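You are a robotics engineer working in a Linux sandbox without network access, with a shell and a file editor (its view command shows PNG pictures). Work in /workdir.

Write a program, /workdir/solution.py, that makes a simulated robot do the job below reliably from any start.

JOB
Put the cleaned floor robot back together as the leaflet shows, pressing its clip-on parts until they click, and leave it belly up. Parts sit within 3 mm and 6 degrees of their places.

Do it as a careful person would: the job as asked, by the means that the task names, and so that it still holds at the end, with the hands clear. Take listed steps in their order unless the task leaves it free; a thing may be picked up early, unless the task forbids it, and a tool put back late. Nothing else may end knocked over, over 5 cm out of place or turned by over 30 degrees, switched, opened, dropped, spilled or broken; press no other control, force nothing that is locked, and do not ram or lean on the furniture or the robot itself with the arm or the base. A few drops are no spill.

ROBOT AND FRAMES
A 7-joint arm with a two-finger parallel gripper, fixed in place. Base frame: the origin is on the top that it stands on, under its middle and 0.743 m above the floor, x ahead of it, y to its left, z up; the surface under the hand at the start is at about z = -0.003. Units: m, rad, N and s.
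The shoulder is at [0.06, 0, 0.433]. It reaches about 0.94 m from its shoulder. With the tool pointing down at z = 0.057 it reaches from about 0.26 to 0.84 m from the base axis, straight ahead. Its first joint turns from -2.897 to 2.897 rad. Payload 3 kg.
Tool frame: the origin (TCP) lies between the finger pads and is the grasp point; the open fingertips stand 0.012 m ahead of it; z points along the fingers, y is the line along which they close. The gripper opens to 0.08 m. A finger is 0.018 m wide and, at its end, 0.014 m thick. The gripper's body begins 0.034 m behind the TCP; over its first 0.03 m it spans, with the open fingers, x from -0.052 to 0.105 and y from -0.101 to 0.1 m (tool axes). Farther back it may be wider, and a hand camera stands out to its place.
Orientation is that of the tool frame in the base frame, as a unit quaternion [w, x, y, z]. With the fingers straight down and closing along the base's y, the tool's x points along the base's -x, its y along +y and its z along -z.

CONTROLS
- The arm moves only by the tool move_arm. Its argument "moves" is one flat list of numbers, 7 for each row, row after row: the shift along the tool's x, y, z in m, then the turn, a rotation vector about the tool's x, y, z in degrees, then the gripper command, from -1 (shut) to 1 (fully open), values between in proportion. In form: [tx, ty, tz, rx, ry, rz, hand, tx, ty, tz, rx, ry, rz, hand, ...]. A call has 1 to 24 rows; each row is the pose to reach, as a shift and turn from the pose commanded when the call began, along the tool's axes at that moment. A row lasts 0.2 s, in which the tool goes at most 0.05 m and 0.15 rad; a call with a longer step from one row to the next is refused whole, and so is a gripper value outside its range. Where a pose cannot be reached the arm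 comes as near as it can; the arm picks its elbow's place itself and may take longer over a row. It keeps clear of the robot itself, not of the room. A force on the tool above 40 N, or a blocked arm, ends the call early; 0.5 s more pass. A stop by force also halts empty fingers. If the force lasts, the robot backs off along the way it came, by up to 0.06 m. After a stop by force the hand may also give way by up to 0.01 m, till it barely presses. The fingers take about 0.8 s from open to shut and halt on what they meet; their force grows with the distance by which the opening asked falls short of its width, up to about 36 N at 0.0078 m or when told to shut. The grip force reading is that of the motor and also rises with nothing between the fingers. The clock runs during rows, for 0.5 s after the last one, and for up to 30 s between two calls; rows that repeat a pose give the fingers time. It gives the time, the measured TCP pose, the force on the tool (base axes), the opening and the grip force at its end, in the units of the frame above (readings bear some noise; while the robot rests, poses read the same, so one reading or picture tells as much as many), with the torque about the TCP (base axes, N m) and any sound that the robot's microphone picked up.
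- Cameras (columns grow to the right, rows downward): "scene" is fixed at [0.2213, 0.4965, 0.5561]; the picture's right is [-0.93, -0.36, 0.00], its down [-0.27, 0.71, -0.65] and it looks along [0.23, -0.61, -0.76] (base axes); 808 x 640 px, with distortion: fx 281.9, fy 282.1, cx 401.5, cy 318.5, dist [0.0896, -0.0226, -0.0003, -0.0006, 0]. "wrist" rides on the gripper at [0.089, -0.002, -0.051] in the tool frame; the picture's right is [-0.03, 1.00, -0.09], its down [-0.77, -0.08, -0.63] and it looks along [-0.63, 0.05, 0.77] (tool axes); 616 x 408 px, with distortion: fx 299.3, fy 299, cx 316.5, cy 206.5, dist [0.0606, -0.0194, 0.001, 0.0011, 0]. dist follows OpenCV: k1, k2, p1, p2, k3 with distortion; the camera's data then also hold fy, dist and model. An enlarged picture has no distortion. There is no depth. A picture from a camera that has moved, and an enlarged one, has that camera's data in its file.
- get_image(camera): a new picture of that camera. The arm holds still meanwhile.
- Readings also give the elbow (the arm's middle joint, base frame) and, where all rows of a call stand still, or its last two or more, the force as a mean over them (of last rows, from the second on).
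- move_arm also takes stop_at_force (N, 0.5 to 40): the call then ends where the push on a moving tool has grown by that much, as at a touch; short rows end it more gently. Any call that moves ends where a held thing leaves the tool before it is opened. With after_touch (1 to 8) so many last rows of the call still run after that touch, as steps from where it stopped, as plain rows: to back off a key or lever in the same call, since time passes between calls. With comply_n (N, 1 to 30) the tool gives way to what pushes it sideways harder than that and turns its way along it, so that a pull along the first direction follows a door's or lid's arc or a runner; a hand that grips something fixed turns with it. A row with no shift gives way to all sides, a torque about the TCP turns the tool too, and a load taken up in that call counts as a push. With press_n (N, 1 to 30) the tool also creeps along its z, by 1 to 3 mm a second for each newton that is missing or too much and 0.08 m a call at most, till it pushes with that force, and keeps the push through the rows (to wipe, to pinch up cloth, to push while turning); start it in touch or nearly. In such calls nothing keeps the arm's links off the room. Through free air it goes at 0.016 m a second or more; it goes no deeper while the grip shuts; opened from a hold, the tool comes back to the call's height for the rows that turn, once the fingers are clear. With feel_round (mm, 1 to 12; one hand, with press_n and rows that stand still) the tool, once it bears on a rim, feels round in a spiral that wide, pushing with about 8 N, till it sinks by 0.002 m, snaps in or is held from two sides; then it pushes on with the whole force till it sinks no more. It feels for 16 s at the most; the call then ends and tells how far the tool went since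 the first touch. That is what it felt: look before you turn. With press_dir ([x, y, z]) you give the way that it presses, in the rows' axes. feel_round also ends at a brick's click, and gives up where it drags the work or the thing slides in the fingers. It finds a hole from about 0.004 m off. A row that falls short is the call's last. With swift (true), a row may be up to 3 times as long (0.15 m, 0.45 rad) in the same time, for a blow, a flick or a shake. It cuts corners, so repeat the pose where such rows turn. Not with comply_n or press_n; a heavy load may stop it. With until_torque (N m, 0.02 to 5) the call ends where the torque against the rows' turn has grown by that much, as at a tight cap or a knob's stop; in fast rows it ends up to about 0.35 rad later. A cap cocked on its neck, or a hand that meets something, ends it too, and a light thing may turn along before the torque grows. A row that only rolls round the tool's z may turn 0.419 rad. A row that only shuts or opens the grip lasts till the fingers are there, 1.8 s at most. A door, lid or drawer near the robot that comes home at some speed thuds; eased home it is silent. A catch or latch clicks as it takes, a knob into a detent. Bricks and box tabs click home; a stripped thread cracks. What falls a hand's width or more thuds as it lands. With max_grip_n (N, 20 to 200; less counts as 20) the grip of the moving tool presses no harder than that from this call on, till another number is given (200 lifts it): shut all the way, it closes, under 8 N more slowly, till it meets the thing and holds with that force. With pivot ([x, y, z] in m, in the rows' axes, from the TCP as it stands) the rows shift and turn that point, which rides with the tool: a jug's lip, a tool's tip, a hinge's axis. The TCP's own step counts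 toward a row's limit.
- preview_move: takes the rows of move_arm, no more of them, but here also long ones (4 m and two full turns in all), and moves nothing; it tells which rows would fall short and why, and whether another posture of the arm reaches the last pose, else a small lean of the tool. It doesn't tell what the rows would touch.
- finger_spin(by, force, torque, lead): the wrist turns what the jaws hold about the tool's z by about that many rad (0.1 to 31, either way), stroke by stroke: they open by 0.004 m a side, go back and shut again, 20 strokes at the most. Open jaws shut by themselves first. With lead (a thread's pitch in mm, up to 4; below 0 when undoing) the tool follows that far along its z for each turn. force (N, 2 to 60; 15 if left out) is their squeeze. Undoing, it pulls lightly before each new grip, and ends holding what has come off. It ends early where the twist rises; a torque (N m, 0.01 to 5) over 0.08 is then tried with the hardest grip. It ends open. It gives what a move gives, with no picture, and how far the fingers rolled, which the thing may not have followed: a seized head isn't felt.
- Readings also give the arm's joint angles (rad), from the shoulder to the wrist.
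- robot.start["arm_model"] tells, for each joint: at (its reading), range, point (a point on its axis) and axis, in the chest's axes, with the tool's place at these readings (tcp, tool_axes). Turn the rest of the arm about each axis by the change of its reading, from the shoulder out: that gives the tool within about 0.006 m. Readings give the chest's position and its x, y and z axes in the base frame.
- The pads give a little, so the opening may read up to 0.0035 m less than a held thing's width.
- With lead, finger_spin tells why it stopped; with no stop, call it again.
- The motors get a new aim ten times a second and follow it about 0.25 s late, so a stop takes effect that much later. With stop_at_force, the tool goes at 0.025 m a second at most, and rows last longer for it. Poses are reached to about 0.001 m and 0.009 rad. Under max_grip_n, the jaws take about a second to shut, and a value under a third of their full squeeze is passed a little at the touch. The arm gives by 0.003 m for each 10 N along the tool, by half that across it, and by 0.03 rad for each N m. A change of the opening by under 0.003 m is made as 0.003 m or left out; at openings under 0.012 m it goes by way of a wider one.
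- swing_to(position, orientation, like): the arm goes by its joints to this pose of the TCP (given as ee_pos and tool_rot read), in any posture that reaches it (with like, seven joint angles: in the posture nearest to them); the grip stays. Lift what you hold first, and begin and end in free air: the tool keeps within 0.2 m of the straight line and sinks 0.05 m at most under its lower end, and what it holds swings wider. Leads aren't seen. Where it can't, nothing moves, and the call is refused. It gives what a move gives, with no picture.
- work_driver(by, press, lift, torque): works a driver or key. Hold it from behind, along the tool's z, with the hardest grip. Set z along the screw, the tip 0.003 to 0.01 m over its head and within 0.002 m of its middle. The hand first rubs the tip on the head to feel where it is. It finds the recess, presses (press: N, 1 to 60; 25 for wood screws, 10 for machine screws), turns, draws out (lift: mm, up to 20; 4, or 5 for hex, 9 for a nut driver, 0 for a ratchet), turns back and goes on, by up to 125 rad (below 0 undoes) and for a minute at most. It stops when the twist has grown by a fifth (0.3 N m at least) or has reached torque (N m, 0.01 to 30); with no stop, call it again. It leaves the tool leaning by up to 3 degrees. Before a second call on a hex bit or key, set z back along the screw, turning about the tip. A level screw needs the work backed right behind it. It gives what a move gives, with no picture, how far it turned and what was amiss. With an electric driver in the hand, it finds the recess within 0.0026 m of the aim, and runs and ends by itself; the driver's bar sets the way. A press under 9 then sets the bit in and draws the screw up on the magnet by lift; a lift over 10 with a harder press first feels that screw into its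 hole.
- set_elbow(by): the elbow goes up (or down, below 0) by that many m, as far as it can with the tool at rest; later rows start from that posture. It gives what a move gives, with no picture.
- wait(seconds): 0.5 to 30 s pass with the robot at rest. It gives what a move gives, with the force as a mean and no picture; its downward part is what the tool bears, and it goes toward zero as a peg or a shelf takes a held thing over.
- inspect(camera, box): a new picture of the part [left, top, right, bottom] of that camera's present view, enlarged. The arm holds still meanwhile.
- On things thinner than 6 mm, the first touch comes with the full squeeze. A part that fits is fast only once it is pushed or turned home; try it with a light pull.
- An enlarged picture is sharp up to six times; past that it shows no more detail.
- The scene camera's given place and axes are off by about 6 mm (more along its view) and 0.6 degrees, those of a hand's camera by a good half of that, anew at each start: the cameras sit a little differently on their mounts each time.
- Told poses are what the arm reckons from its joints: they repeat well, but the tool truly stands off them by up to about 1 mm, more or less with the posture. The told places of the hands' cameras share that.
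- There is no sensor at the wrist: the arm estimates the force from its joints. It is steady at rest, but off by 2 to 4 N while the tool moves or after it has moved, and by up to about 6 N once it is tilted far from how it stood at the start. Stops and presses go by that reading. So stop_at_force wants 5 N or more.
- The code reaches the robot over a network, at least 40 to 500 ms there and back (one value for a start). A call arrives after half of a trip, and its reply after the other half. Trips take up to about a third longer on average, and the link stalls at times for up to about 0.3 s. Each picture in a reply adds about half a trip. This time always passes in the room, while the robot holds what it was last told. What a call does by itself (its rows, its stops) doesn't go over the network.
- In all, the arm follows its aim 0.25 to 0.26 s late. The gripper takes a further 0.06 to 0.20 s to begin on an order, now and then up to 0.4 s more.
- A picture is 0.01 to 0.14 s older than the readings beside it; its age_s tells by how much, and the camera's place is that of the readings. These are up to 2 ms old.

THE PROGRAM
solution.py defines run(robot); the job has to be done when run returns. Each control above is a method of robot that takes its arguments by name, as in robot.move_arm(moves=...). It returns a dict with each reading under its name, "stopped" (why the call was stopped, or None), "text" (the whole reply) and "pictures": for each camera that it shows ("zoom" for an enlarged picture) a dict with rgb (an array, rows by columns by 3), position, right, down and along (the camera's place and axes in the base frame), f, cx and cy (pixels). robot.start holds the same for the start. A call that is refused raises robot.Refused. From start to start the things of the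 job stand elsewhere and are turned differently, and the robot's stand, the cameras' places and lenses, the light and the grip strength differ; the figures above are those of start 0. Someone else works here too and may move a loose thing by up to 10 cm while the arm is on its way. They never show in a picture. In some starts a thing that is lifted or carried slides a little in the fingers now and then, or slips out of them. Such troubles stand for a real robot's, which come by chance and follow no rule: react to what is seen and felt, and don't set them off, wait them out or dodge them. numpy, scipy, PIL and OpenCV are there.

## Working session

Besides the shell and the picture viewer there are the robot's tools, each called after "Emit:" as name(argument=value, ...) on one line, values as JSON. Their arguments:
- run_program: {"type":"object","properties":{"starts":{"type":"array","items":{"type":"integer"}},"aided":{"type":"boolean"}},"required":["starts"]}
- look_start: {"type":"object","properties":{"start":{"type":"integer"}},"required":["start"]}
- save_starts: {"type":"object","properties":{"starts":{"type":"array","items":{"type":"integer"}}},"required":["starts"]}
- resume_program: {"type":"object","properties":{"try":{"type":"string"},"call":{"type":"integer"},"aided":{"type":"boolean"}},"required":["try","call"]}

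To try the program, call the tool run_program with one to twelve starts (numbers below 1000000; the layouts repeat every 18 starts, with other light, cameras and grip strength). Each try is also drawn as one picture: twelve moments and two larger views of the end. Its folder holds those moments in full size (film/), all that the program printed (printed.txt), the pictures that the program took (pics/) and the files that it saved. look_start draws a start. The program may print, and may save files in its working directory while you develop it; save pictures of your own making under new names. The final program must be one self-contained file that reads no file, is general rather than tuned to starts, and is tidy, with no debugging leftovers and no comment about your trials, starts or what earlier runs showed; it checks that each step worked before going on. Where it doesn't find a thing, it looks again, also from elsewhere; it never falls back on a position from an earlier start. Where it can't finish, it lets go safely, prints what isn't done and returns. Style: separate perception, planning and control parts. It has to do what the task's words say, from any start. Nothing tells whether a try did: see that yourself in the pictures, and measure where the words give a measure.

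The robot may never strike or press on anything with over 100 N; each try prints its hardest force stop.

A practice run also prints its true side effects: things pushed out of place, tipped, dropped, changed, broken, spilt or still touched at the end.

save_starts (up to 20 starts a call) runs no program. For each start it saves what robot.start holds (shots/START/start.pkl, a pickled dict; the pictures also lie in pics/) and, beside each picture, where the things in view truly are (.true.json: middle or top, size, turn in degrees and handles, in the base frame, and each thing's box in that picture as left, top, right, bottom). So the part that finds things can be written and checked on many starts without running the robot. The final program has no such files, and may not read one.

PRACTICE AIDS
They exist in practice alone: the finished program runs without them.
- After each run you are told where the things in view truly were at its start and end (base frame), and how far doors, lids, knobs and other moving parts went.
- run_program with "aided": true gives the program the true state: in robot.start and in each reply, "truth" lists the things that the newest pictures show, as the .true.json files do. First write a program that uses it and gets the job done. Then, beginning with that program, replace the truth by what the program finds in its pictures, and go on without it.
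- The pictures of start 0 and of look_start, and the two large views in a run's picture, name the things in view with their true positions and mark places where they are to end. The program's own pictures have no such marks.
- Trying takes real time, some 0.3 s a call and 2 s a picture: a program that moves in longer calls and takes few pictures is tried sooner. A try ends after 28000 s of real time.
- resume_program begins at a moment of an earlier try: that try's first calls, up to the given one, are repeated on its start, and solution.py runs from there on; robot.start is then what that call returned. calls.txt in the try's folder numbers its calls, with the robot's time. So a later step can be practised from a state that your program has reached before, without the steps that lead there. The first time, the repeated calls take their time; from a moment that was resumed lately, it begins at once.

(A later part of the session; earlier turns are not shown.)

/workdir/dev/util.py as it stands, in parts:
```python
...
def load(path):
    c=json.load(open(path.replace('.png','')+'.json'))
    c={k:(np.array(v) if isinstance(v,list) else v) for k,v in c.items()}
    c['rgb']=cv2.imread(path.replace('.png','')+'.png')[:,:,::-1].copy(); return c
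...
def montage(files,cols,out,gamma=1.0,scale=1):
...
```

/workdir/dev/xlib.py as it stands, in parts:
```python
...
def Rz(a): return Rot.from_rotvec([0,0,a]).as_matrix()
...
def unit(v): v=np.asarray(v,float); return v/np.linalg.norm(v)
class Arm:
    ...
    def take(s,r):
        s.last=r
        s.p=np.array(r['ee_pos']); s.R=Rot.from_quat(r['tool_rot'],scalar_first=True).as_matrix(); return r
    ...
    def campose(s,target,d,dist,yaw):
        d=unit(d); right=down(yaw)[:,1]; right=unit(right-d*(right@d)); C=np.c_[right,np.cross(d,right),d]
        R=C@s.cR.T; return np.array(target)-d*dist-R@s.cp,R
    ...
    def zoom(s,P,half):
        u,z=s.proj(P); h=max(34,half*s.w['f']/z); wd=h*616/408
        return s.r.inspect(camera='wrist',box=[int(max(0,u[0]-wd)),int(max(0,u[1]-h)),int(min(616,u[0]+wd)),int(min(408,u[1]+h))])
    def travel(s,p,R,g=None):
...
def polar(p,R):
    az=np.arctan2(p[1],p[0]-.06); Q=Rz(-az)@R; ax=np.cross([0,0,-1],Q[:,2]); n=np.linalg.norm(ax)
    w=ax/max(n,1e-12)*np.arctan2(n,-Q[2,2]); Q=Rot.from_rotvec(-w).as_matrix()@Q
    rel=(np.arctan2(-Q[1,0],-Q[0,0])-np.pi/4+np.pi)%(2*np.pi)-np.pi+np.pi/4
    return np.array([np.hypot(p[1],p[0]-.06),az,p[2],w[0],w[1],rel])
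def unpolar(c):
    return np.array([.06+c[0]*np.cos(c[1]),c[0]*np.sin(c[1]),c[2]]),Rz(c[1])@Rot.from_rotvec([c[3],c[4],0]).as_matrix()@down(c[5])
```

```bash
cd /workdir; cat >> dev/xlib.py <<'E'
class Kin:
    def __init__(s,m,chest):
        s.at=np.array(m['at']);s.rng=np.array(m['range']);s.pt=np.array(m['point'])+chest;s.ax=np.array([unit(a) for a in m['axis']])
        s.tcp=np.array(m['tcp'])+chest;s.R0=np.array(m['tool_axes']).T
    def fk(s,q):
        R=np.eye(3);t=np.zeros(3);P=[];A=[]
        for i in range(7):
            P.append(R@s.pt[i]+t);A.append(R@s.ax[i])
            Q=cv2.Rodrigues(s.ax[i]*(q[i]-s.at[i]))[0]
            t=R@(s.pt[i]-Q@s.pt[i])+t;R=R@Q
        return R@s.tcp+t,R@s.R0,np.array(P),np.array(A)
    def ik(s,p,R):
        c=polar(p,R);q=np.array([c[1],0.4,0,2.1,0,0.5,-c[5]]);W=np.array([1,1,.6,1,.3,1,1])
        for it in range(80):
            t,Q,P,A=s.fk(q);e=np.r_[p-t,0.3*cv2.Rodrigues(R@Q.T)[0].ravel()]
            if np.linalg.norm(e)<1e-4:break
            J=np.r_[np.cross(A,t-P).T,0.3*A.T]*W
            d=W*(J.T@np.linalg.solve(J@J.T+1e-4*np.eye(6),e));q=np.clip(q+d*min(1,.4/abs(d).max()),s.rng[:,0],s.rng[:,1])
        return q,np.linalg.norm(e)
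E
python3 -c "
exec(open('dev/xlib.py').read())
np.set_printoptions(precision=2,suppress=True,linewidth=200)
d=pickle.load(open('shots/0/start.pkl','rb'));K=Kin(d['arm_model'],np.array(d['chest position']))
for z in (0.01,0.08,0.2,0.3):
  for r in (.15,.18,.2,.25,.3,.4,.6,.75,.78,.81,.85):
    o=[]
    for lean in (-.4,-.2,0,.2,.4):
        q,e=K.ik(*unpolar([r,0,z,0,-lean,0]));o.append(str(q[[1,3,5]]) if e<1e-3 else '-')
    print(z,r,*o)
"
```

```text
0.01 0.15 [ 0.75  2.93 -0.14] [ 0.87  2.99 -0.52] - - -
0.01 0.18 [ 0.72  2.87 -0.04] [ 0.8   2.94 -0.4 ] - - -
0.01 0.2 [0.7  2.83 0.02] [ 0.77  2.91 -0.33] - - -
0.01 0.25 [0.68 2.71 0.16] [ 0.71  2.8  -0.18] [ 0.82  2.86 -0.53] - -
0.01 0.3 [0.68 2.58 0.28] [ 0.69  2.69 -0.04] [ 0.76  2.76 -0.38] - -
0.01 0.4 [0.75 2.28 0.51] [0.73 2.41 0.2 ] [ 0.75  2.51 -0.12] [ 0.82  2.57 -0.45] -
0.01 0.6 [1.08 1.47 0.99] [0.99 1.69 0.66] [0.95 1.85 0.34] [0.95 1.96 0.03] [ 0.99  2.03 -0.28]
0.01 0.75 - - [1.35 0.98 0.81] [1.25 1.24 0.44] [1.24 1.38 0.12]
0.01 0.78 - - - [1.37 1.   0.57] [1.33 1.19 0.23]
0.01 0.81 - - - - [1.46 0.92 0.36]
0.01 0.85 - - - - -
0.08 0.15 - - - - -
0.08 0.18 [0.37 3.01 0.16] - - - -
0.08 0.2 [0.37 2.96 0.21] - - - -
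0.08 0.25 [0.39 2.83 0.32] [0.39 2.94 0.01] [ 0.48  3.02 -0.36] - -
0.08 0.3 [0.43 2.69 0.43] [0.41 2.81 0.12] [ 0.46  2.9  -0.22] - -
0.08 0.4 [0.54 2.38 0.62] [0.5  2.51 0.33] [0.5  2.63 0.01] [ 0.56  2.7  -0.32] -
0.08 0.6 [0.92 1.57 1.05] [0.82 1.78 0.74] [0.77 1.95 0.42] [0.76 2.07 0.11] [ 0.79  2.16 -0.2 ]
0.08 0.75 - [1.42 0.62 1.3 ] [1.16 1.15 0.83] [1.07 1.39 0.48] [1.05 1.53 0.16]
0.08 0.78 - - [1.32 0.84 0.98] [1.17 1.19 0.58] [1.13 1.36 0.25]
0.08 0.81 - - - [1.32 0.9  0.72] [1.23 1.16 0.35]
0.08 0.85 - - - - [1.48 0.67 0.59]
0.2 0.15 - - - - -
0.2 0.18 - - - - -
0.2 0.2 - - - - -
0.2 0.25 [-0.13  2.92  0.75] - - - -
0.2 0.3 [-0.01  2.77  0.78] [-0.1   2.91  0.54] [-0.15  3.03  0.26] - -
0.2 0.4 [0.21 2.44 0.89] [0.13 2.59 0.63] [0.08 2.73 0.34] [0.08 2.84 0.02] [ 0.15  2.92 -0.33]
0.2 0.6 [0.68 1.64 1.22] [0.57 1.85 0.92] [0.49 2.03 0.62] [0.46 2.18 0.31] [ 0.46  2.29 -0.01]
0.2 0.75 - [1.11 0.87 1.36] [0.91 1.27 0.96] [0.82 1.51 0.61] [0.78 1.68 0.29]
0.2 0.78 - - [1.05 1.02 1.07] [0.92 1.33 0.7 ] [0.86 1.52 0.36]
0.2 0.81 - - - [1.04 1.1  0.8 ] [0.95 1.34 0.45]
0.2 0.85 - - - - [1.13 1.02 0.6 ]
0.3 0.15 - - - - -
0.3 0.18 - - - - -
0.3 0.2 [-0.68  3.01  1.21] - - - -
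0.3 0.25 [-0.47  2.87  1.14] [-0.64  3.01  0.98] - - -
0.3 0.3 [-0.3   2.72  1.12] [-0.44  2.86  0.92] [-0.57  3.    0.71] - -
0.3 0.4 [-0.01  2.41  1.15] [-0.13  2.56  0.91] [-0.22  2.7   0.66] [-0.28  2.84  0.39] [-0.29  2.95  0.08]
0.3 0.6 [0.53 1.61 1.4 ] [0.41 1.82 1.11] [0.31 2.01 0.82] [0.25 2.17 0.52] [0.22 2.31 0.21]
0.3 0.75 - [1.02 0.79 1.54] [0.78 1.24 1.12] [0.66 1.51 0.77] [0.6  1.7  0.45]
0.3 0.78 - - [0.93 0.98 1.23] [0.76 1.33 0.85] [0.68 1.54 0.51]
0.3 0.81 - - - [0.9  1.09 0.95] [0.79 1.36 0.59]
0.3 0.85 - - - - [0.96 1.06 0.73]
```

```bash
cd /workdir; cat dev/xlib.py > solution.py; cat >> solution.py <<'E'
def run(robot):
    a=Arm(robot); T=robot.start['truth']; out=[]; K=Kin(robot.start['arm_model'],np.array(robot.start['chest position']))
    for k,t in enumerate(T[1:],1):
        P=np.array(t['centre']); az=np.arctan2(P[1],P[0]-.06)
        if k in (11,12,13): continue
        for yaw,tilt,dist in ((az,0,0.22),(az-1.5,0.62,0.25),(az,0.7,0.25),(az+1.5,0.62,0.25),(az+3,0.8,0.25)):
            d=Rz(yaw)@[np.sin(tilt),0,-np.cos(tilt)]
            p,R=a.campose(P,d,dist,yaw); c=P-d*dist
            j,e=K.ik(p,R)
            if e>1e-3 or j[3]>2.95 or abs(j[4])>.8: continue
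            q=c-[0.696,0.126,0]
            if q@[.968,-.249,0]>-0.12 and abs(q@[.249,.968,0])<0.33: continue
            r=a.travel(p,R)
            if abs(r['joint angles'][4])>1.2 or np.linalg.norm(a.p-p)>0.01 or Rot.from_matrix(a.R.T@R).magnitude()>0.05:
                print('short',k,r['joint angles'],j.round(2))
                try: r=a.take(robot.swing_to(position=list(p),orientation=list(Rot.from_matrix(R).as_quat(scalar_first=True)),like=list(j)))
                except robot.Refused as e: print(e); continue
            z=a.zoom(P,max(t['size'])*0.45)
            out.append((k,t['name'],z['pictures']['zoom'],a.p,a.R))
    pickle.dump(out,open('parts.pkl','wb'))
E
```

```text
(no output)
```

Emit:
run_program(starts=[7], aided=true)

```text
start 7: the program ran to its end; ended at 202 s after 106 calls; force stops 1, the hardest at 40 N; side effects: none; picture: runs/008_start7/film.png
truly, at the start (base frame, m): floor robot body middle [0.403, 0.101, 0.037], turned -96.0 degrees; battery pack middle [0.22, -0.104, 0.018], turned -126.0 degrees; brush roller middle [0.538, 0.516, 0.015], turned -81.0 degrees; dust box middle [0.335, 0.496, 0.022], turned -157.0 degrees; mesh screen middle [0.422, -0.119, 0.009], turned 51.0 degrees; pleated filter middle [0.363, -0.259, 0.008], turned -12.0 degrees; battery cover middle [0.189, -0.284, 0.007], turned 19.0 degrees; brush guard middle [0.639, 0.437, 0.011], turned 118.0 degrees; axle clip middle [0.337, 0.557, 0.009], turned 35.0 degrees; wheel module middle [0.44, 0.296, 0.032], turned -112.0 degrees; side brush middle [0.315, 0.362, 0.008], turned -172.0 degrees; axle clip middle [0.466, 0.594, 0.001], turned 1.0 degrees; wheel module middle [0.341, -0.097, 0.032], turned 87.0 degrees; side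 brush middle [0.314, -0.184, 0.008], turned -49.0 degrees; ball caster middle [0.436, 0.361, 0.016], turned 44.0 degrees; mop plate middle [0.468, -0.267, 0.008], turned -83.0 degrees
truly, at the end (base frame, m): floor robot body middle [0.403, 0.101, 0.037], turned -96.0 degrees; battery pack middle [0.22, -0.104, 0.018], turned -126.0 degrees; brush roller middle [0.538, 0.516, 0.015], turned -81.0 degrees; dust box middle [0.335, 0.496, 0.022], turned -157.0 degrees; mesh screen middle [0.422, -0.119, 0.009], turned 51.0 degrees; pleated filter middle [0.363, -0.259, 0.008], turned -12.0 degrees; battery cover middle [0.189, -0.284, 0.007], turned 19.0 degrees; brush guard middle [0.639, 0.437, 0.011], turned 118.0 degrees; axle clip middle [0.337, 0.557, 0.009], turned 35.0 degrees; wheel module middle [0.44, 0.296, 0.032], turned -112.0 degrees; side brush middle [0.315, 0.362, 0.008], turned -172.0 degrees; axle clip middle [0.466, 0.594, 0.001], turned 1.0 degrees; wheel module middle [0.341, -0.097, 0.032], turned 87.0 degrees; side brush middle [0.314, -0.184, 0.008], turned -49.0 degrees; ball caster middle [0.436, 0.361, 0.016], turned 44.0 degrees; mop plate middle [0.468, -0.267, 0.008], turned -83.0 degrees
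time_s: 190.1
ee_pos: [0.6244, 0.0697, 0.1512]
tool_rot: [0.132, 0.76, -0.621, -0.14]
contact_force: [-1.3, -1.1, -1.3]
moment: [0.1, -0.02, -0.1]
width: 0.0799
grasp_force: 0.0
joint angles: [-0.354, 0.77, 0.525, 1.782, -0.384, 1.107, -1.41]
elbow: [0.3289, -0.055, 0.6111]
joints allow a turn about
short 15 [-0.354, 0.77, 0.525, 1.782, -0.384, 1.107, -1.41] [-0.54  0.71 -0.02  1.78 -0.01  1.19 -0.04]
```

```bash
cd /workdir; python3 -c "
import sys;sys.path.insert(0,'dev')
from util import *
o=pickle.load(open('runs/008_start7/parts.pkl','rb'))
print([(i,x[1]) for i,x in enumerate(o)])
def im(i):
    a=o[i][2]['rgb'][::-1,::-1,::-1].copy();cv2.putText(a,str(i),(5,25),0,.8,(0,0,255),2);return a
n=len(o)
for k in range(0,n,16): montage([im(i) for i in range(k,min(n,k+16))],4,f'v{k//16}.png',0.7,0.8)
"
```

```text
[(0, 'battery pack'), (1, 'battery pack'), (2, 'brush roller'), (3, 'brush roller'), (4, 'brush roller'), (5, 'dust box'), (6, 'dust box'), (7, 'dust box'), (8, 'dust box'), (9, 'dust box'), (10, 'mesh screen'), (11, 'mesh screen'), (12, 'mesh screen'), (13, 'mesh screen'), (14, 'pleated filter'), (15, 'pleated filter'), (16, 'pleated filter'), (17, 'pleated filter'), (18, 'battery cover'), (19, 'battery cover'), (20, 'battery cover'), (21, 'brush guard'), (22, 'brush guard'), (23, 'axle clip'), (24, 'axle clip'), (25, 'axle clip'), (26, 'axle clip'), (27, 'axle clip'), (28, 'wheel module'), (29, 'wheel module'), (30, 'wheel module'), (31, 'wheel module'), (32, 'wheel module'), (33, 'side brush'), (34, 'side brush'), (35, 'side brush'), (36, 'side brush'), (37, 'side brush'), (38, 'ball caster'), (39, 'ball caster'), (40, 'ball caster'), (41, 'ball caster'), (42, 'ball caster'), (43, 'mop plate'), (44, 'mop plate'), (45, 'mop plate'), (46, 'mop plate')]
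```

View /workdir/v0.png

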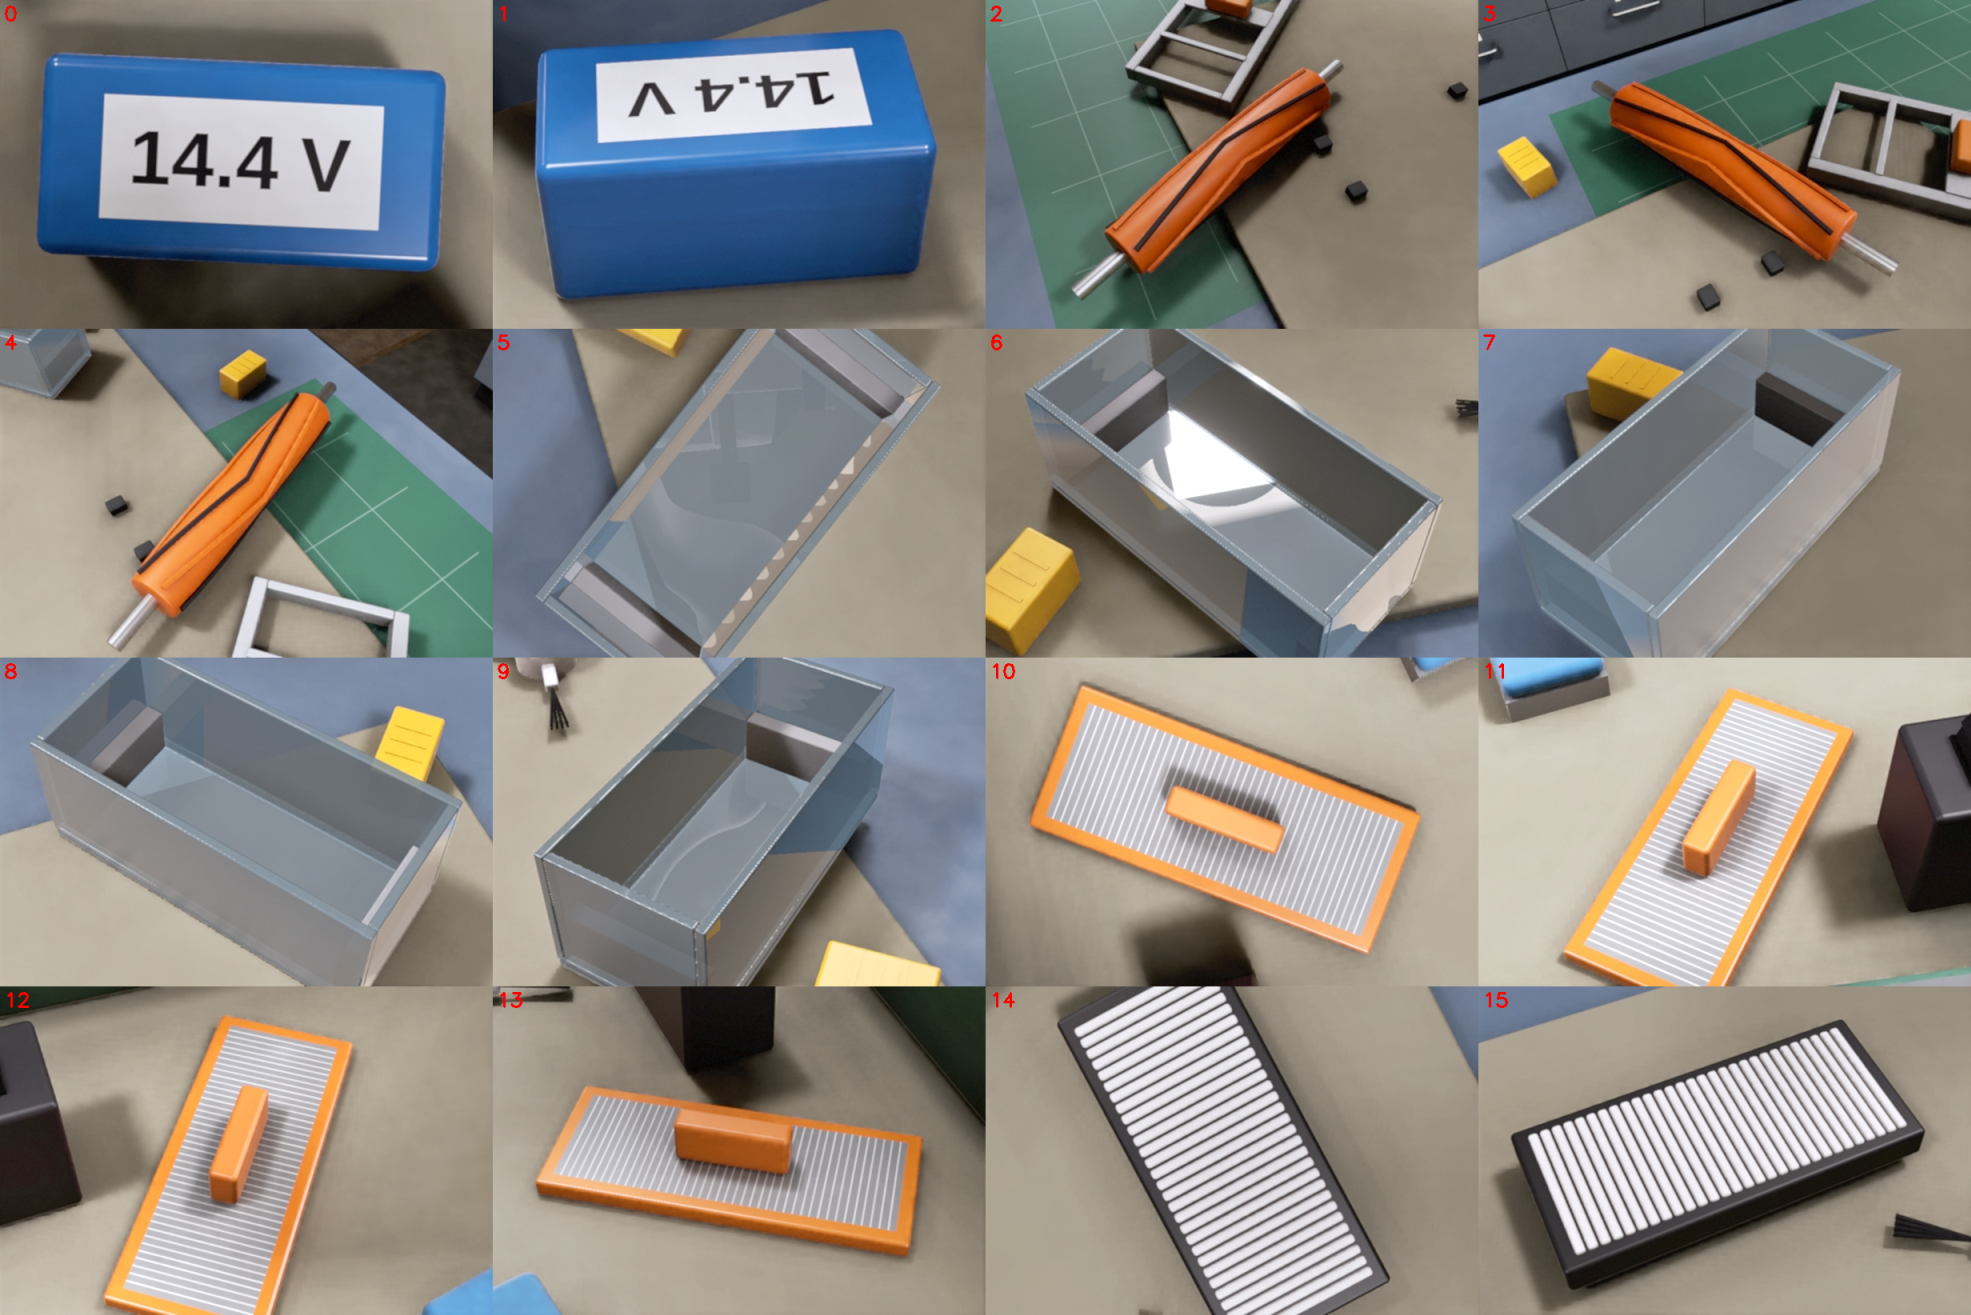

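View /workdir/v1.png

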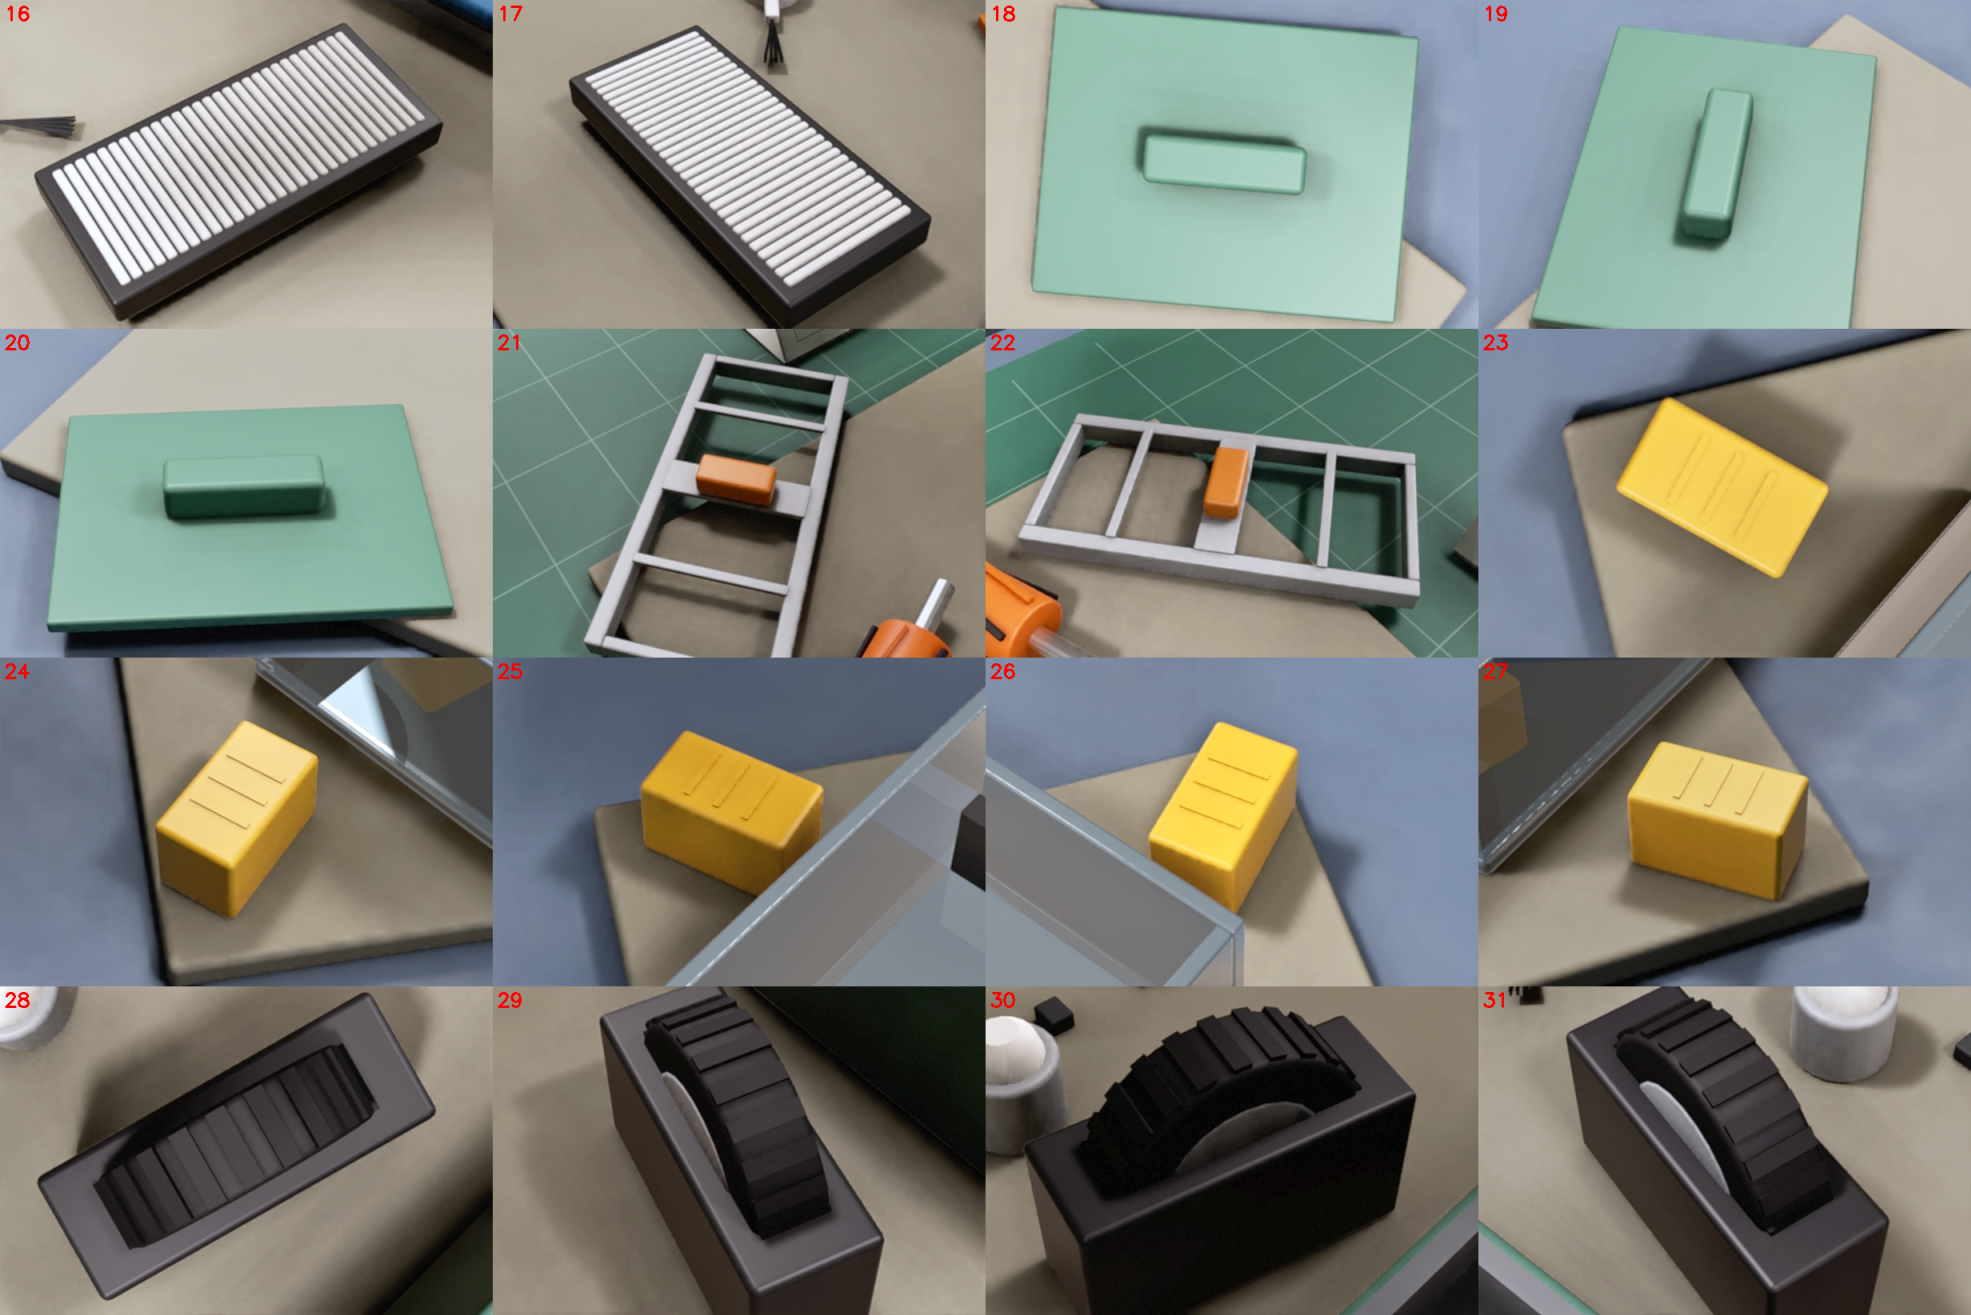

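View /workdir/v2.png

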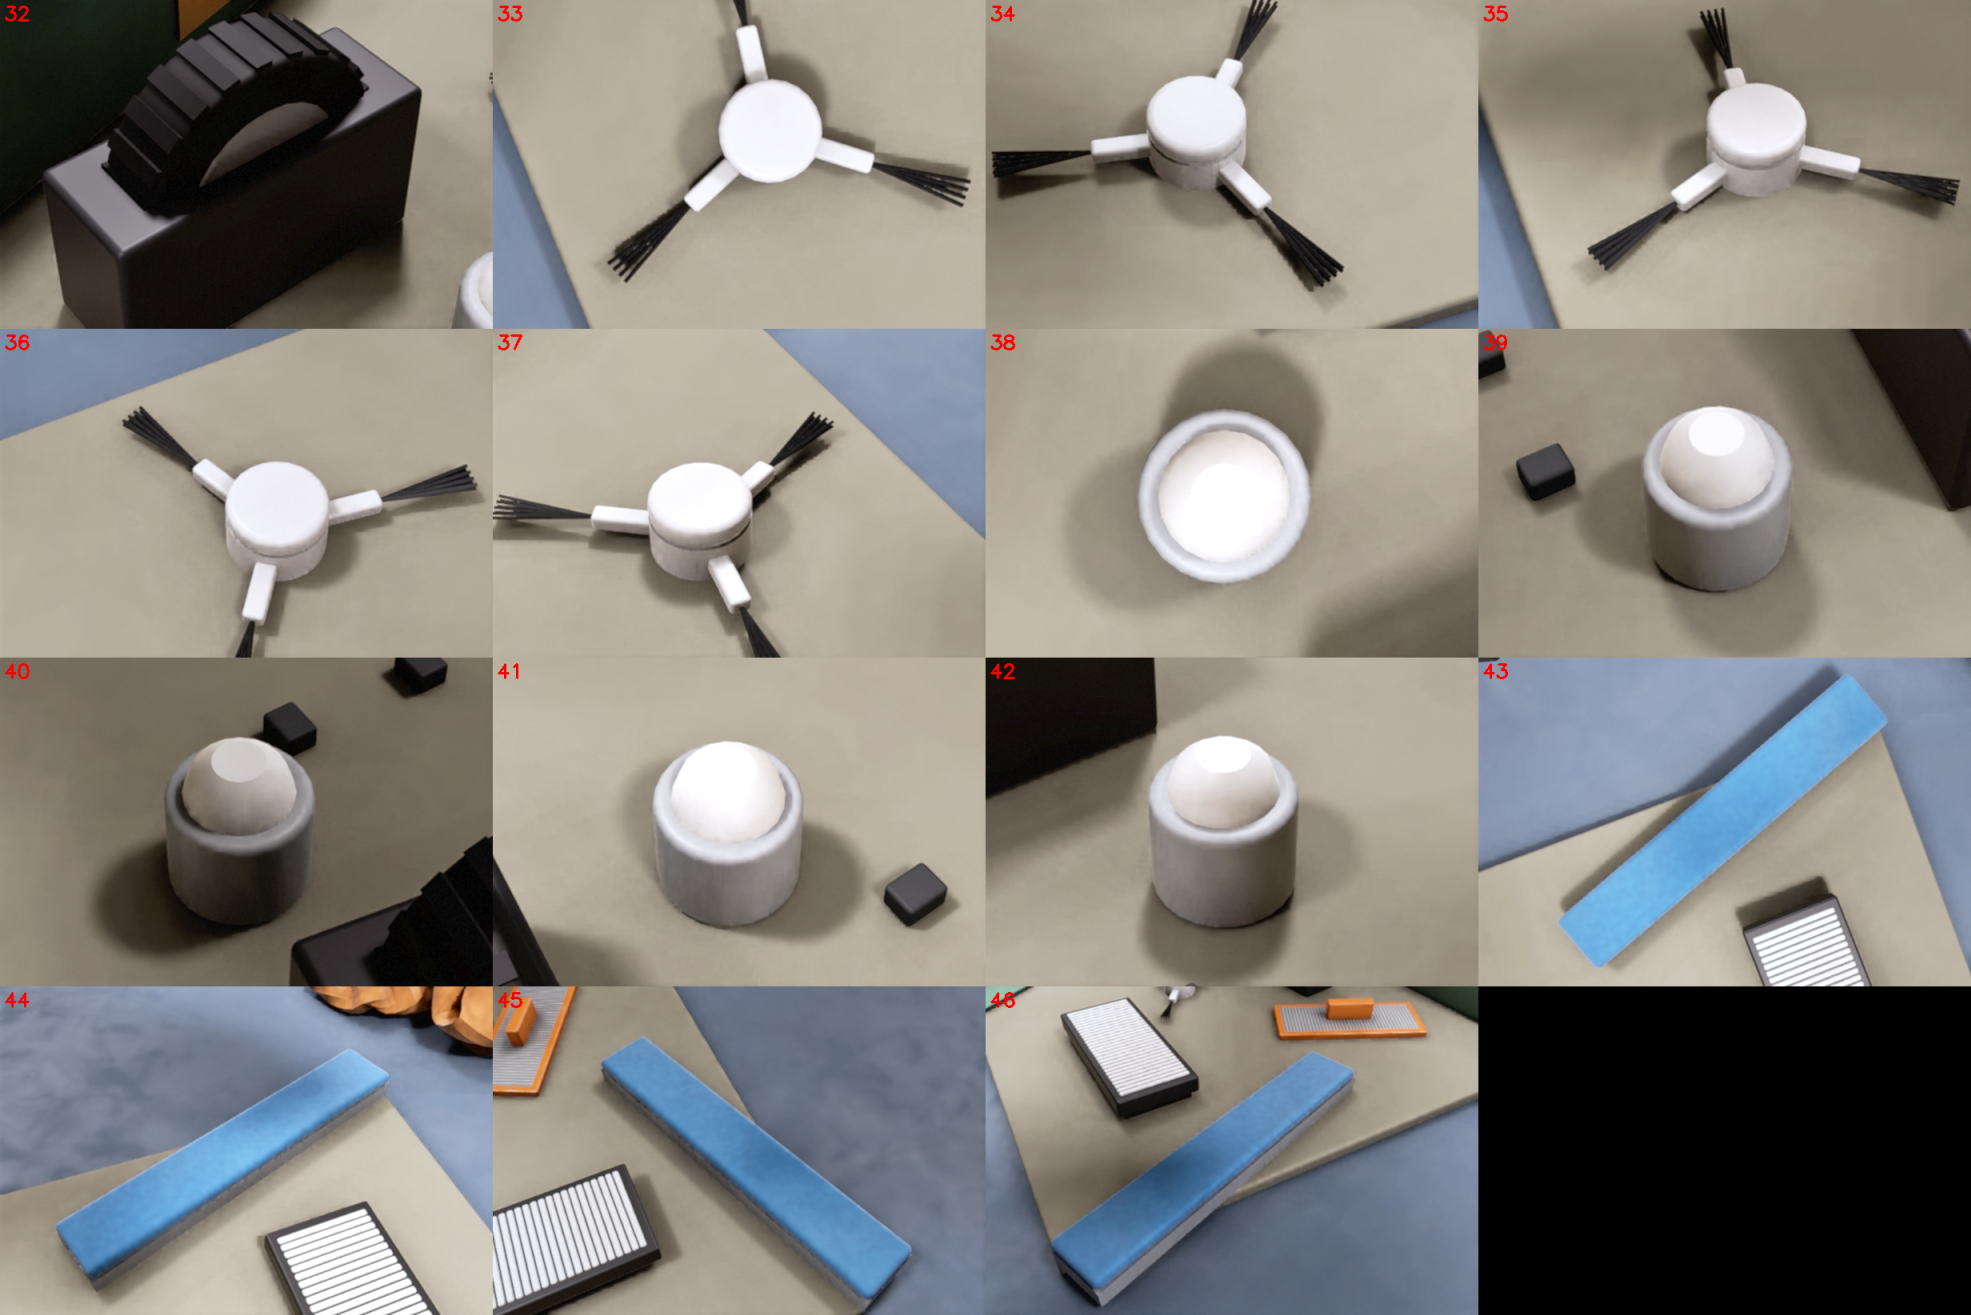

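```bash
cd /workdir; cat >> dev/util.py <<'E'
def ortho(cs,origin,ex,ey,w,h,res):
    "image with x right, y up, centred at origin"
    X,Y=np.meshgrid((np.arange(int(w/res))+.5)*res-w/2,h/2-(np.arange(int(h/res))+.5)*res)
    P=np.array(origin)+X[...,None]*np.array(ex)+Y[...,None]*np.array(ey)
    out=np.zeros(X.shape+(3,),np.uint8)
    for c in cs:
        Q=P-c['position'];z=Q@c['along'];u=(Q@c['right']/z*c['f']+c['cx']).astype('f4');v=(Q@c['down']/z*c['f']+c['cy']).astype('f4')
        m=(u>0)&(v>0)&(u<c['rgb'].shape[1]-1)&(v<c['rgb'].shape[0]-1)
        out[m]=cv2.remap(c['rgb'],u,v,cv2.INTER_CUBIC)[m]
    return out[:,:,::-1].copy()
def grid(im,res,step=0.01):
    h,w=im.shape[:2];o=im.copy()
    for k in range(-30,31):
        x=int(w/2+k*step/res);y=int(h/2-k*step/res)
        cv2.line(o,(x,0),(x,h),(0,0,255),1);cv2.line(o,(0,y),(w,y),(0,0,255),1)
    o=cv2.addWeighted(o,.25,im,.75,0)
    for k in range(-30,31):
        x=int(w/2+k*step/res);y=int(h/2-k*step/res)
        cv2.putText(o,str(round(k*step*1000)),(x-10,12),0,.35,(0,255,255),1);cv2.putText(o,str(round(k*step*1000)),(0,y+4),0,.35,(0,255,255),1)
    return o
E
python3 -c "
import sys;sys.path.insert(0,'dev')
from util import *
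import glob
f=sorted(glob.glob('runs/005_start7/pics/*zoom.png'))
a=np.radians(-96)
im=ortho([load(x) for x in f[10:17]],[.403,.101,.064],[np.cos(a),np.sin(a),0],[-np.sin(a),np.cos(a),0],.3,.3,.00025)
montage([grid(im,.00025)],1,'v.png',.7)
"
```

```text
(no output)
```

View /workdir/v.png

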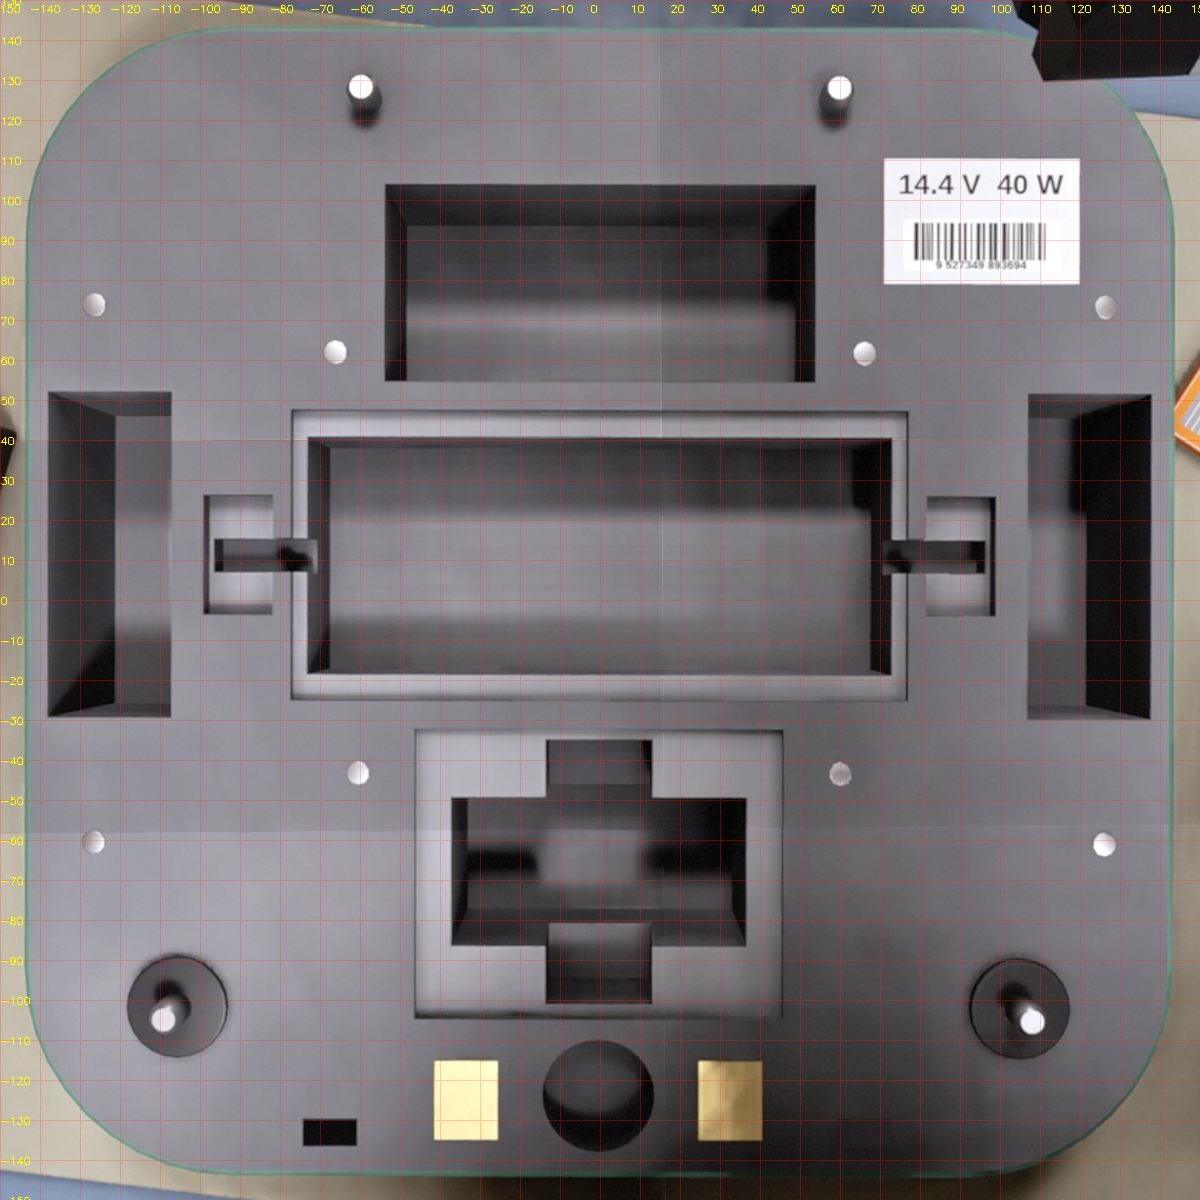

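```bash
cd /workdir; python3 -c "
import json,numpy as np
np.set_printoptions(precision=2,suppress=True)
S=[]
for s in range(18):
    t=[x for x in json.load(open(f'shots/{s}/pics/000_scene.true.json'))['things'] if 'size' in x]
    d={x['name']:np.array(x['size']) for x in t}
    if len(d)<13: continue
    k=(d['dust box'].sum()+d['brush guard'][:2].sum()+d['battery pack'][:2].sum()+d['mesh screen'][:2].sum()+d['battery cover'][:2].sum())/(206+232+114+144+168)
    S.append({n:v/k for n,v in d.items()});print(s,round(k*1000,4),end='; ')
print()
for n in S[0]: print(n,np.mean([x[n] for x in S],0))
"
python3 -c "
import sys;sys.path.insert(0,'dev')
from util import *
o=pickle.load(open('runs/008_start7/parts.pkl','rb'))
T=json.load(open('shots/7/pics/000_scene.true.json'))['things']
ims=[]
for i,z in ((0,.0365),(5,.044),(10,.004),(14,.015),(18,.003),(21,.011),(28,.04),(33,.015)):
    t=T[o[i][0]];a=np.radians(t['yaw'])+(np.pi/2 if i==28 else 0)
    ims.append(grid(ortho([o[i][2]],[*t['centre'][:2],z],np.array([np.cos(a),np.sin(a),0])*.9585,np.array([-np.sin(a),np.cos(a),0])*.9585,.17,.09,.0002),.0002))
montage(ims,2,'v.png',.7)
"
```

```text
0 0.9711; 1 0.9815; 2 0.9444; 3 0.9363; 4 1.0; 5 0.9572; 6 0.9734; 7 0.9572; 8 0.9954; 9 0.9479; 10 0.9954; 11 0.9757; 12 0.9838; 13 0.9236; 14 0.9572; 15 0.9769; 16 0.9259; 17 1.0; 
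floor robot body [299.84 299.84  77.11]
battery pack [76.08 37.92 37.92]
brush roller [198.88  32.07  32.07]
dust box [109.93  49.99  46.09]
mesh screen [102.    42.01  18.04]
pleated filter [109.93  49.99  17.07]
battery cover [93.95 74.07 15.05]
brush guard [157.91  74.07  22.98]
axle clip [17.07 30.   18.04]
wheel module [31.03 83.09 66.02]
side brush [77.11 89.07 16.09]
ball caster [27.98 27.98 32.41]
mop plate [189.97  32.07  16.09]
```

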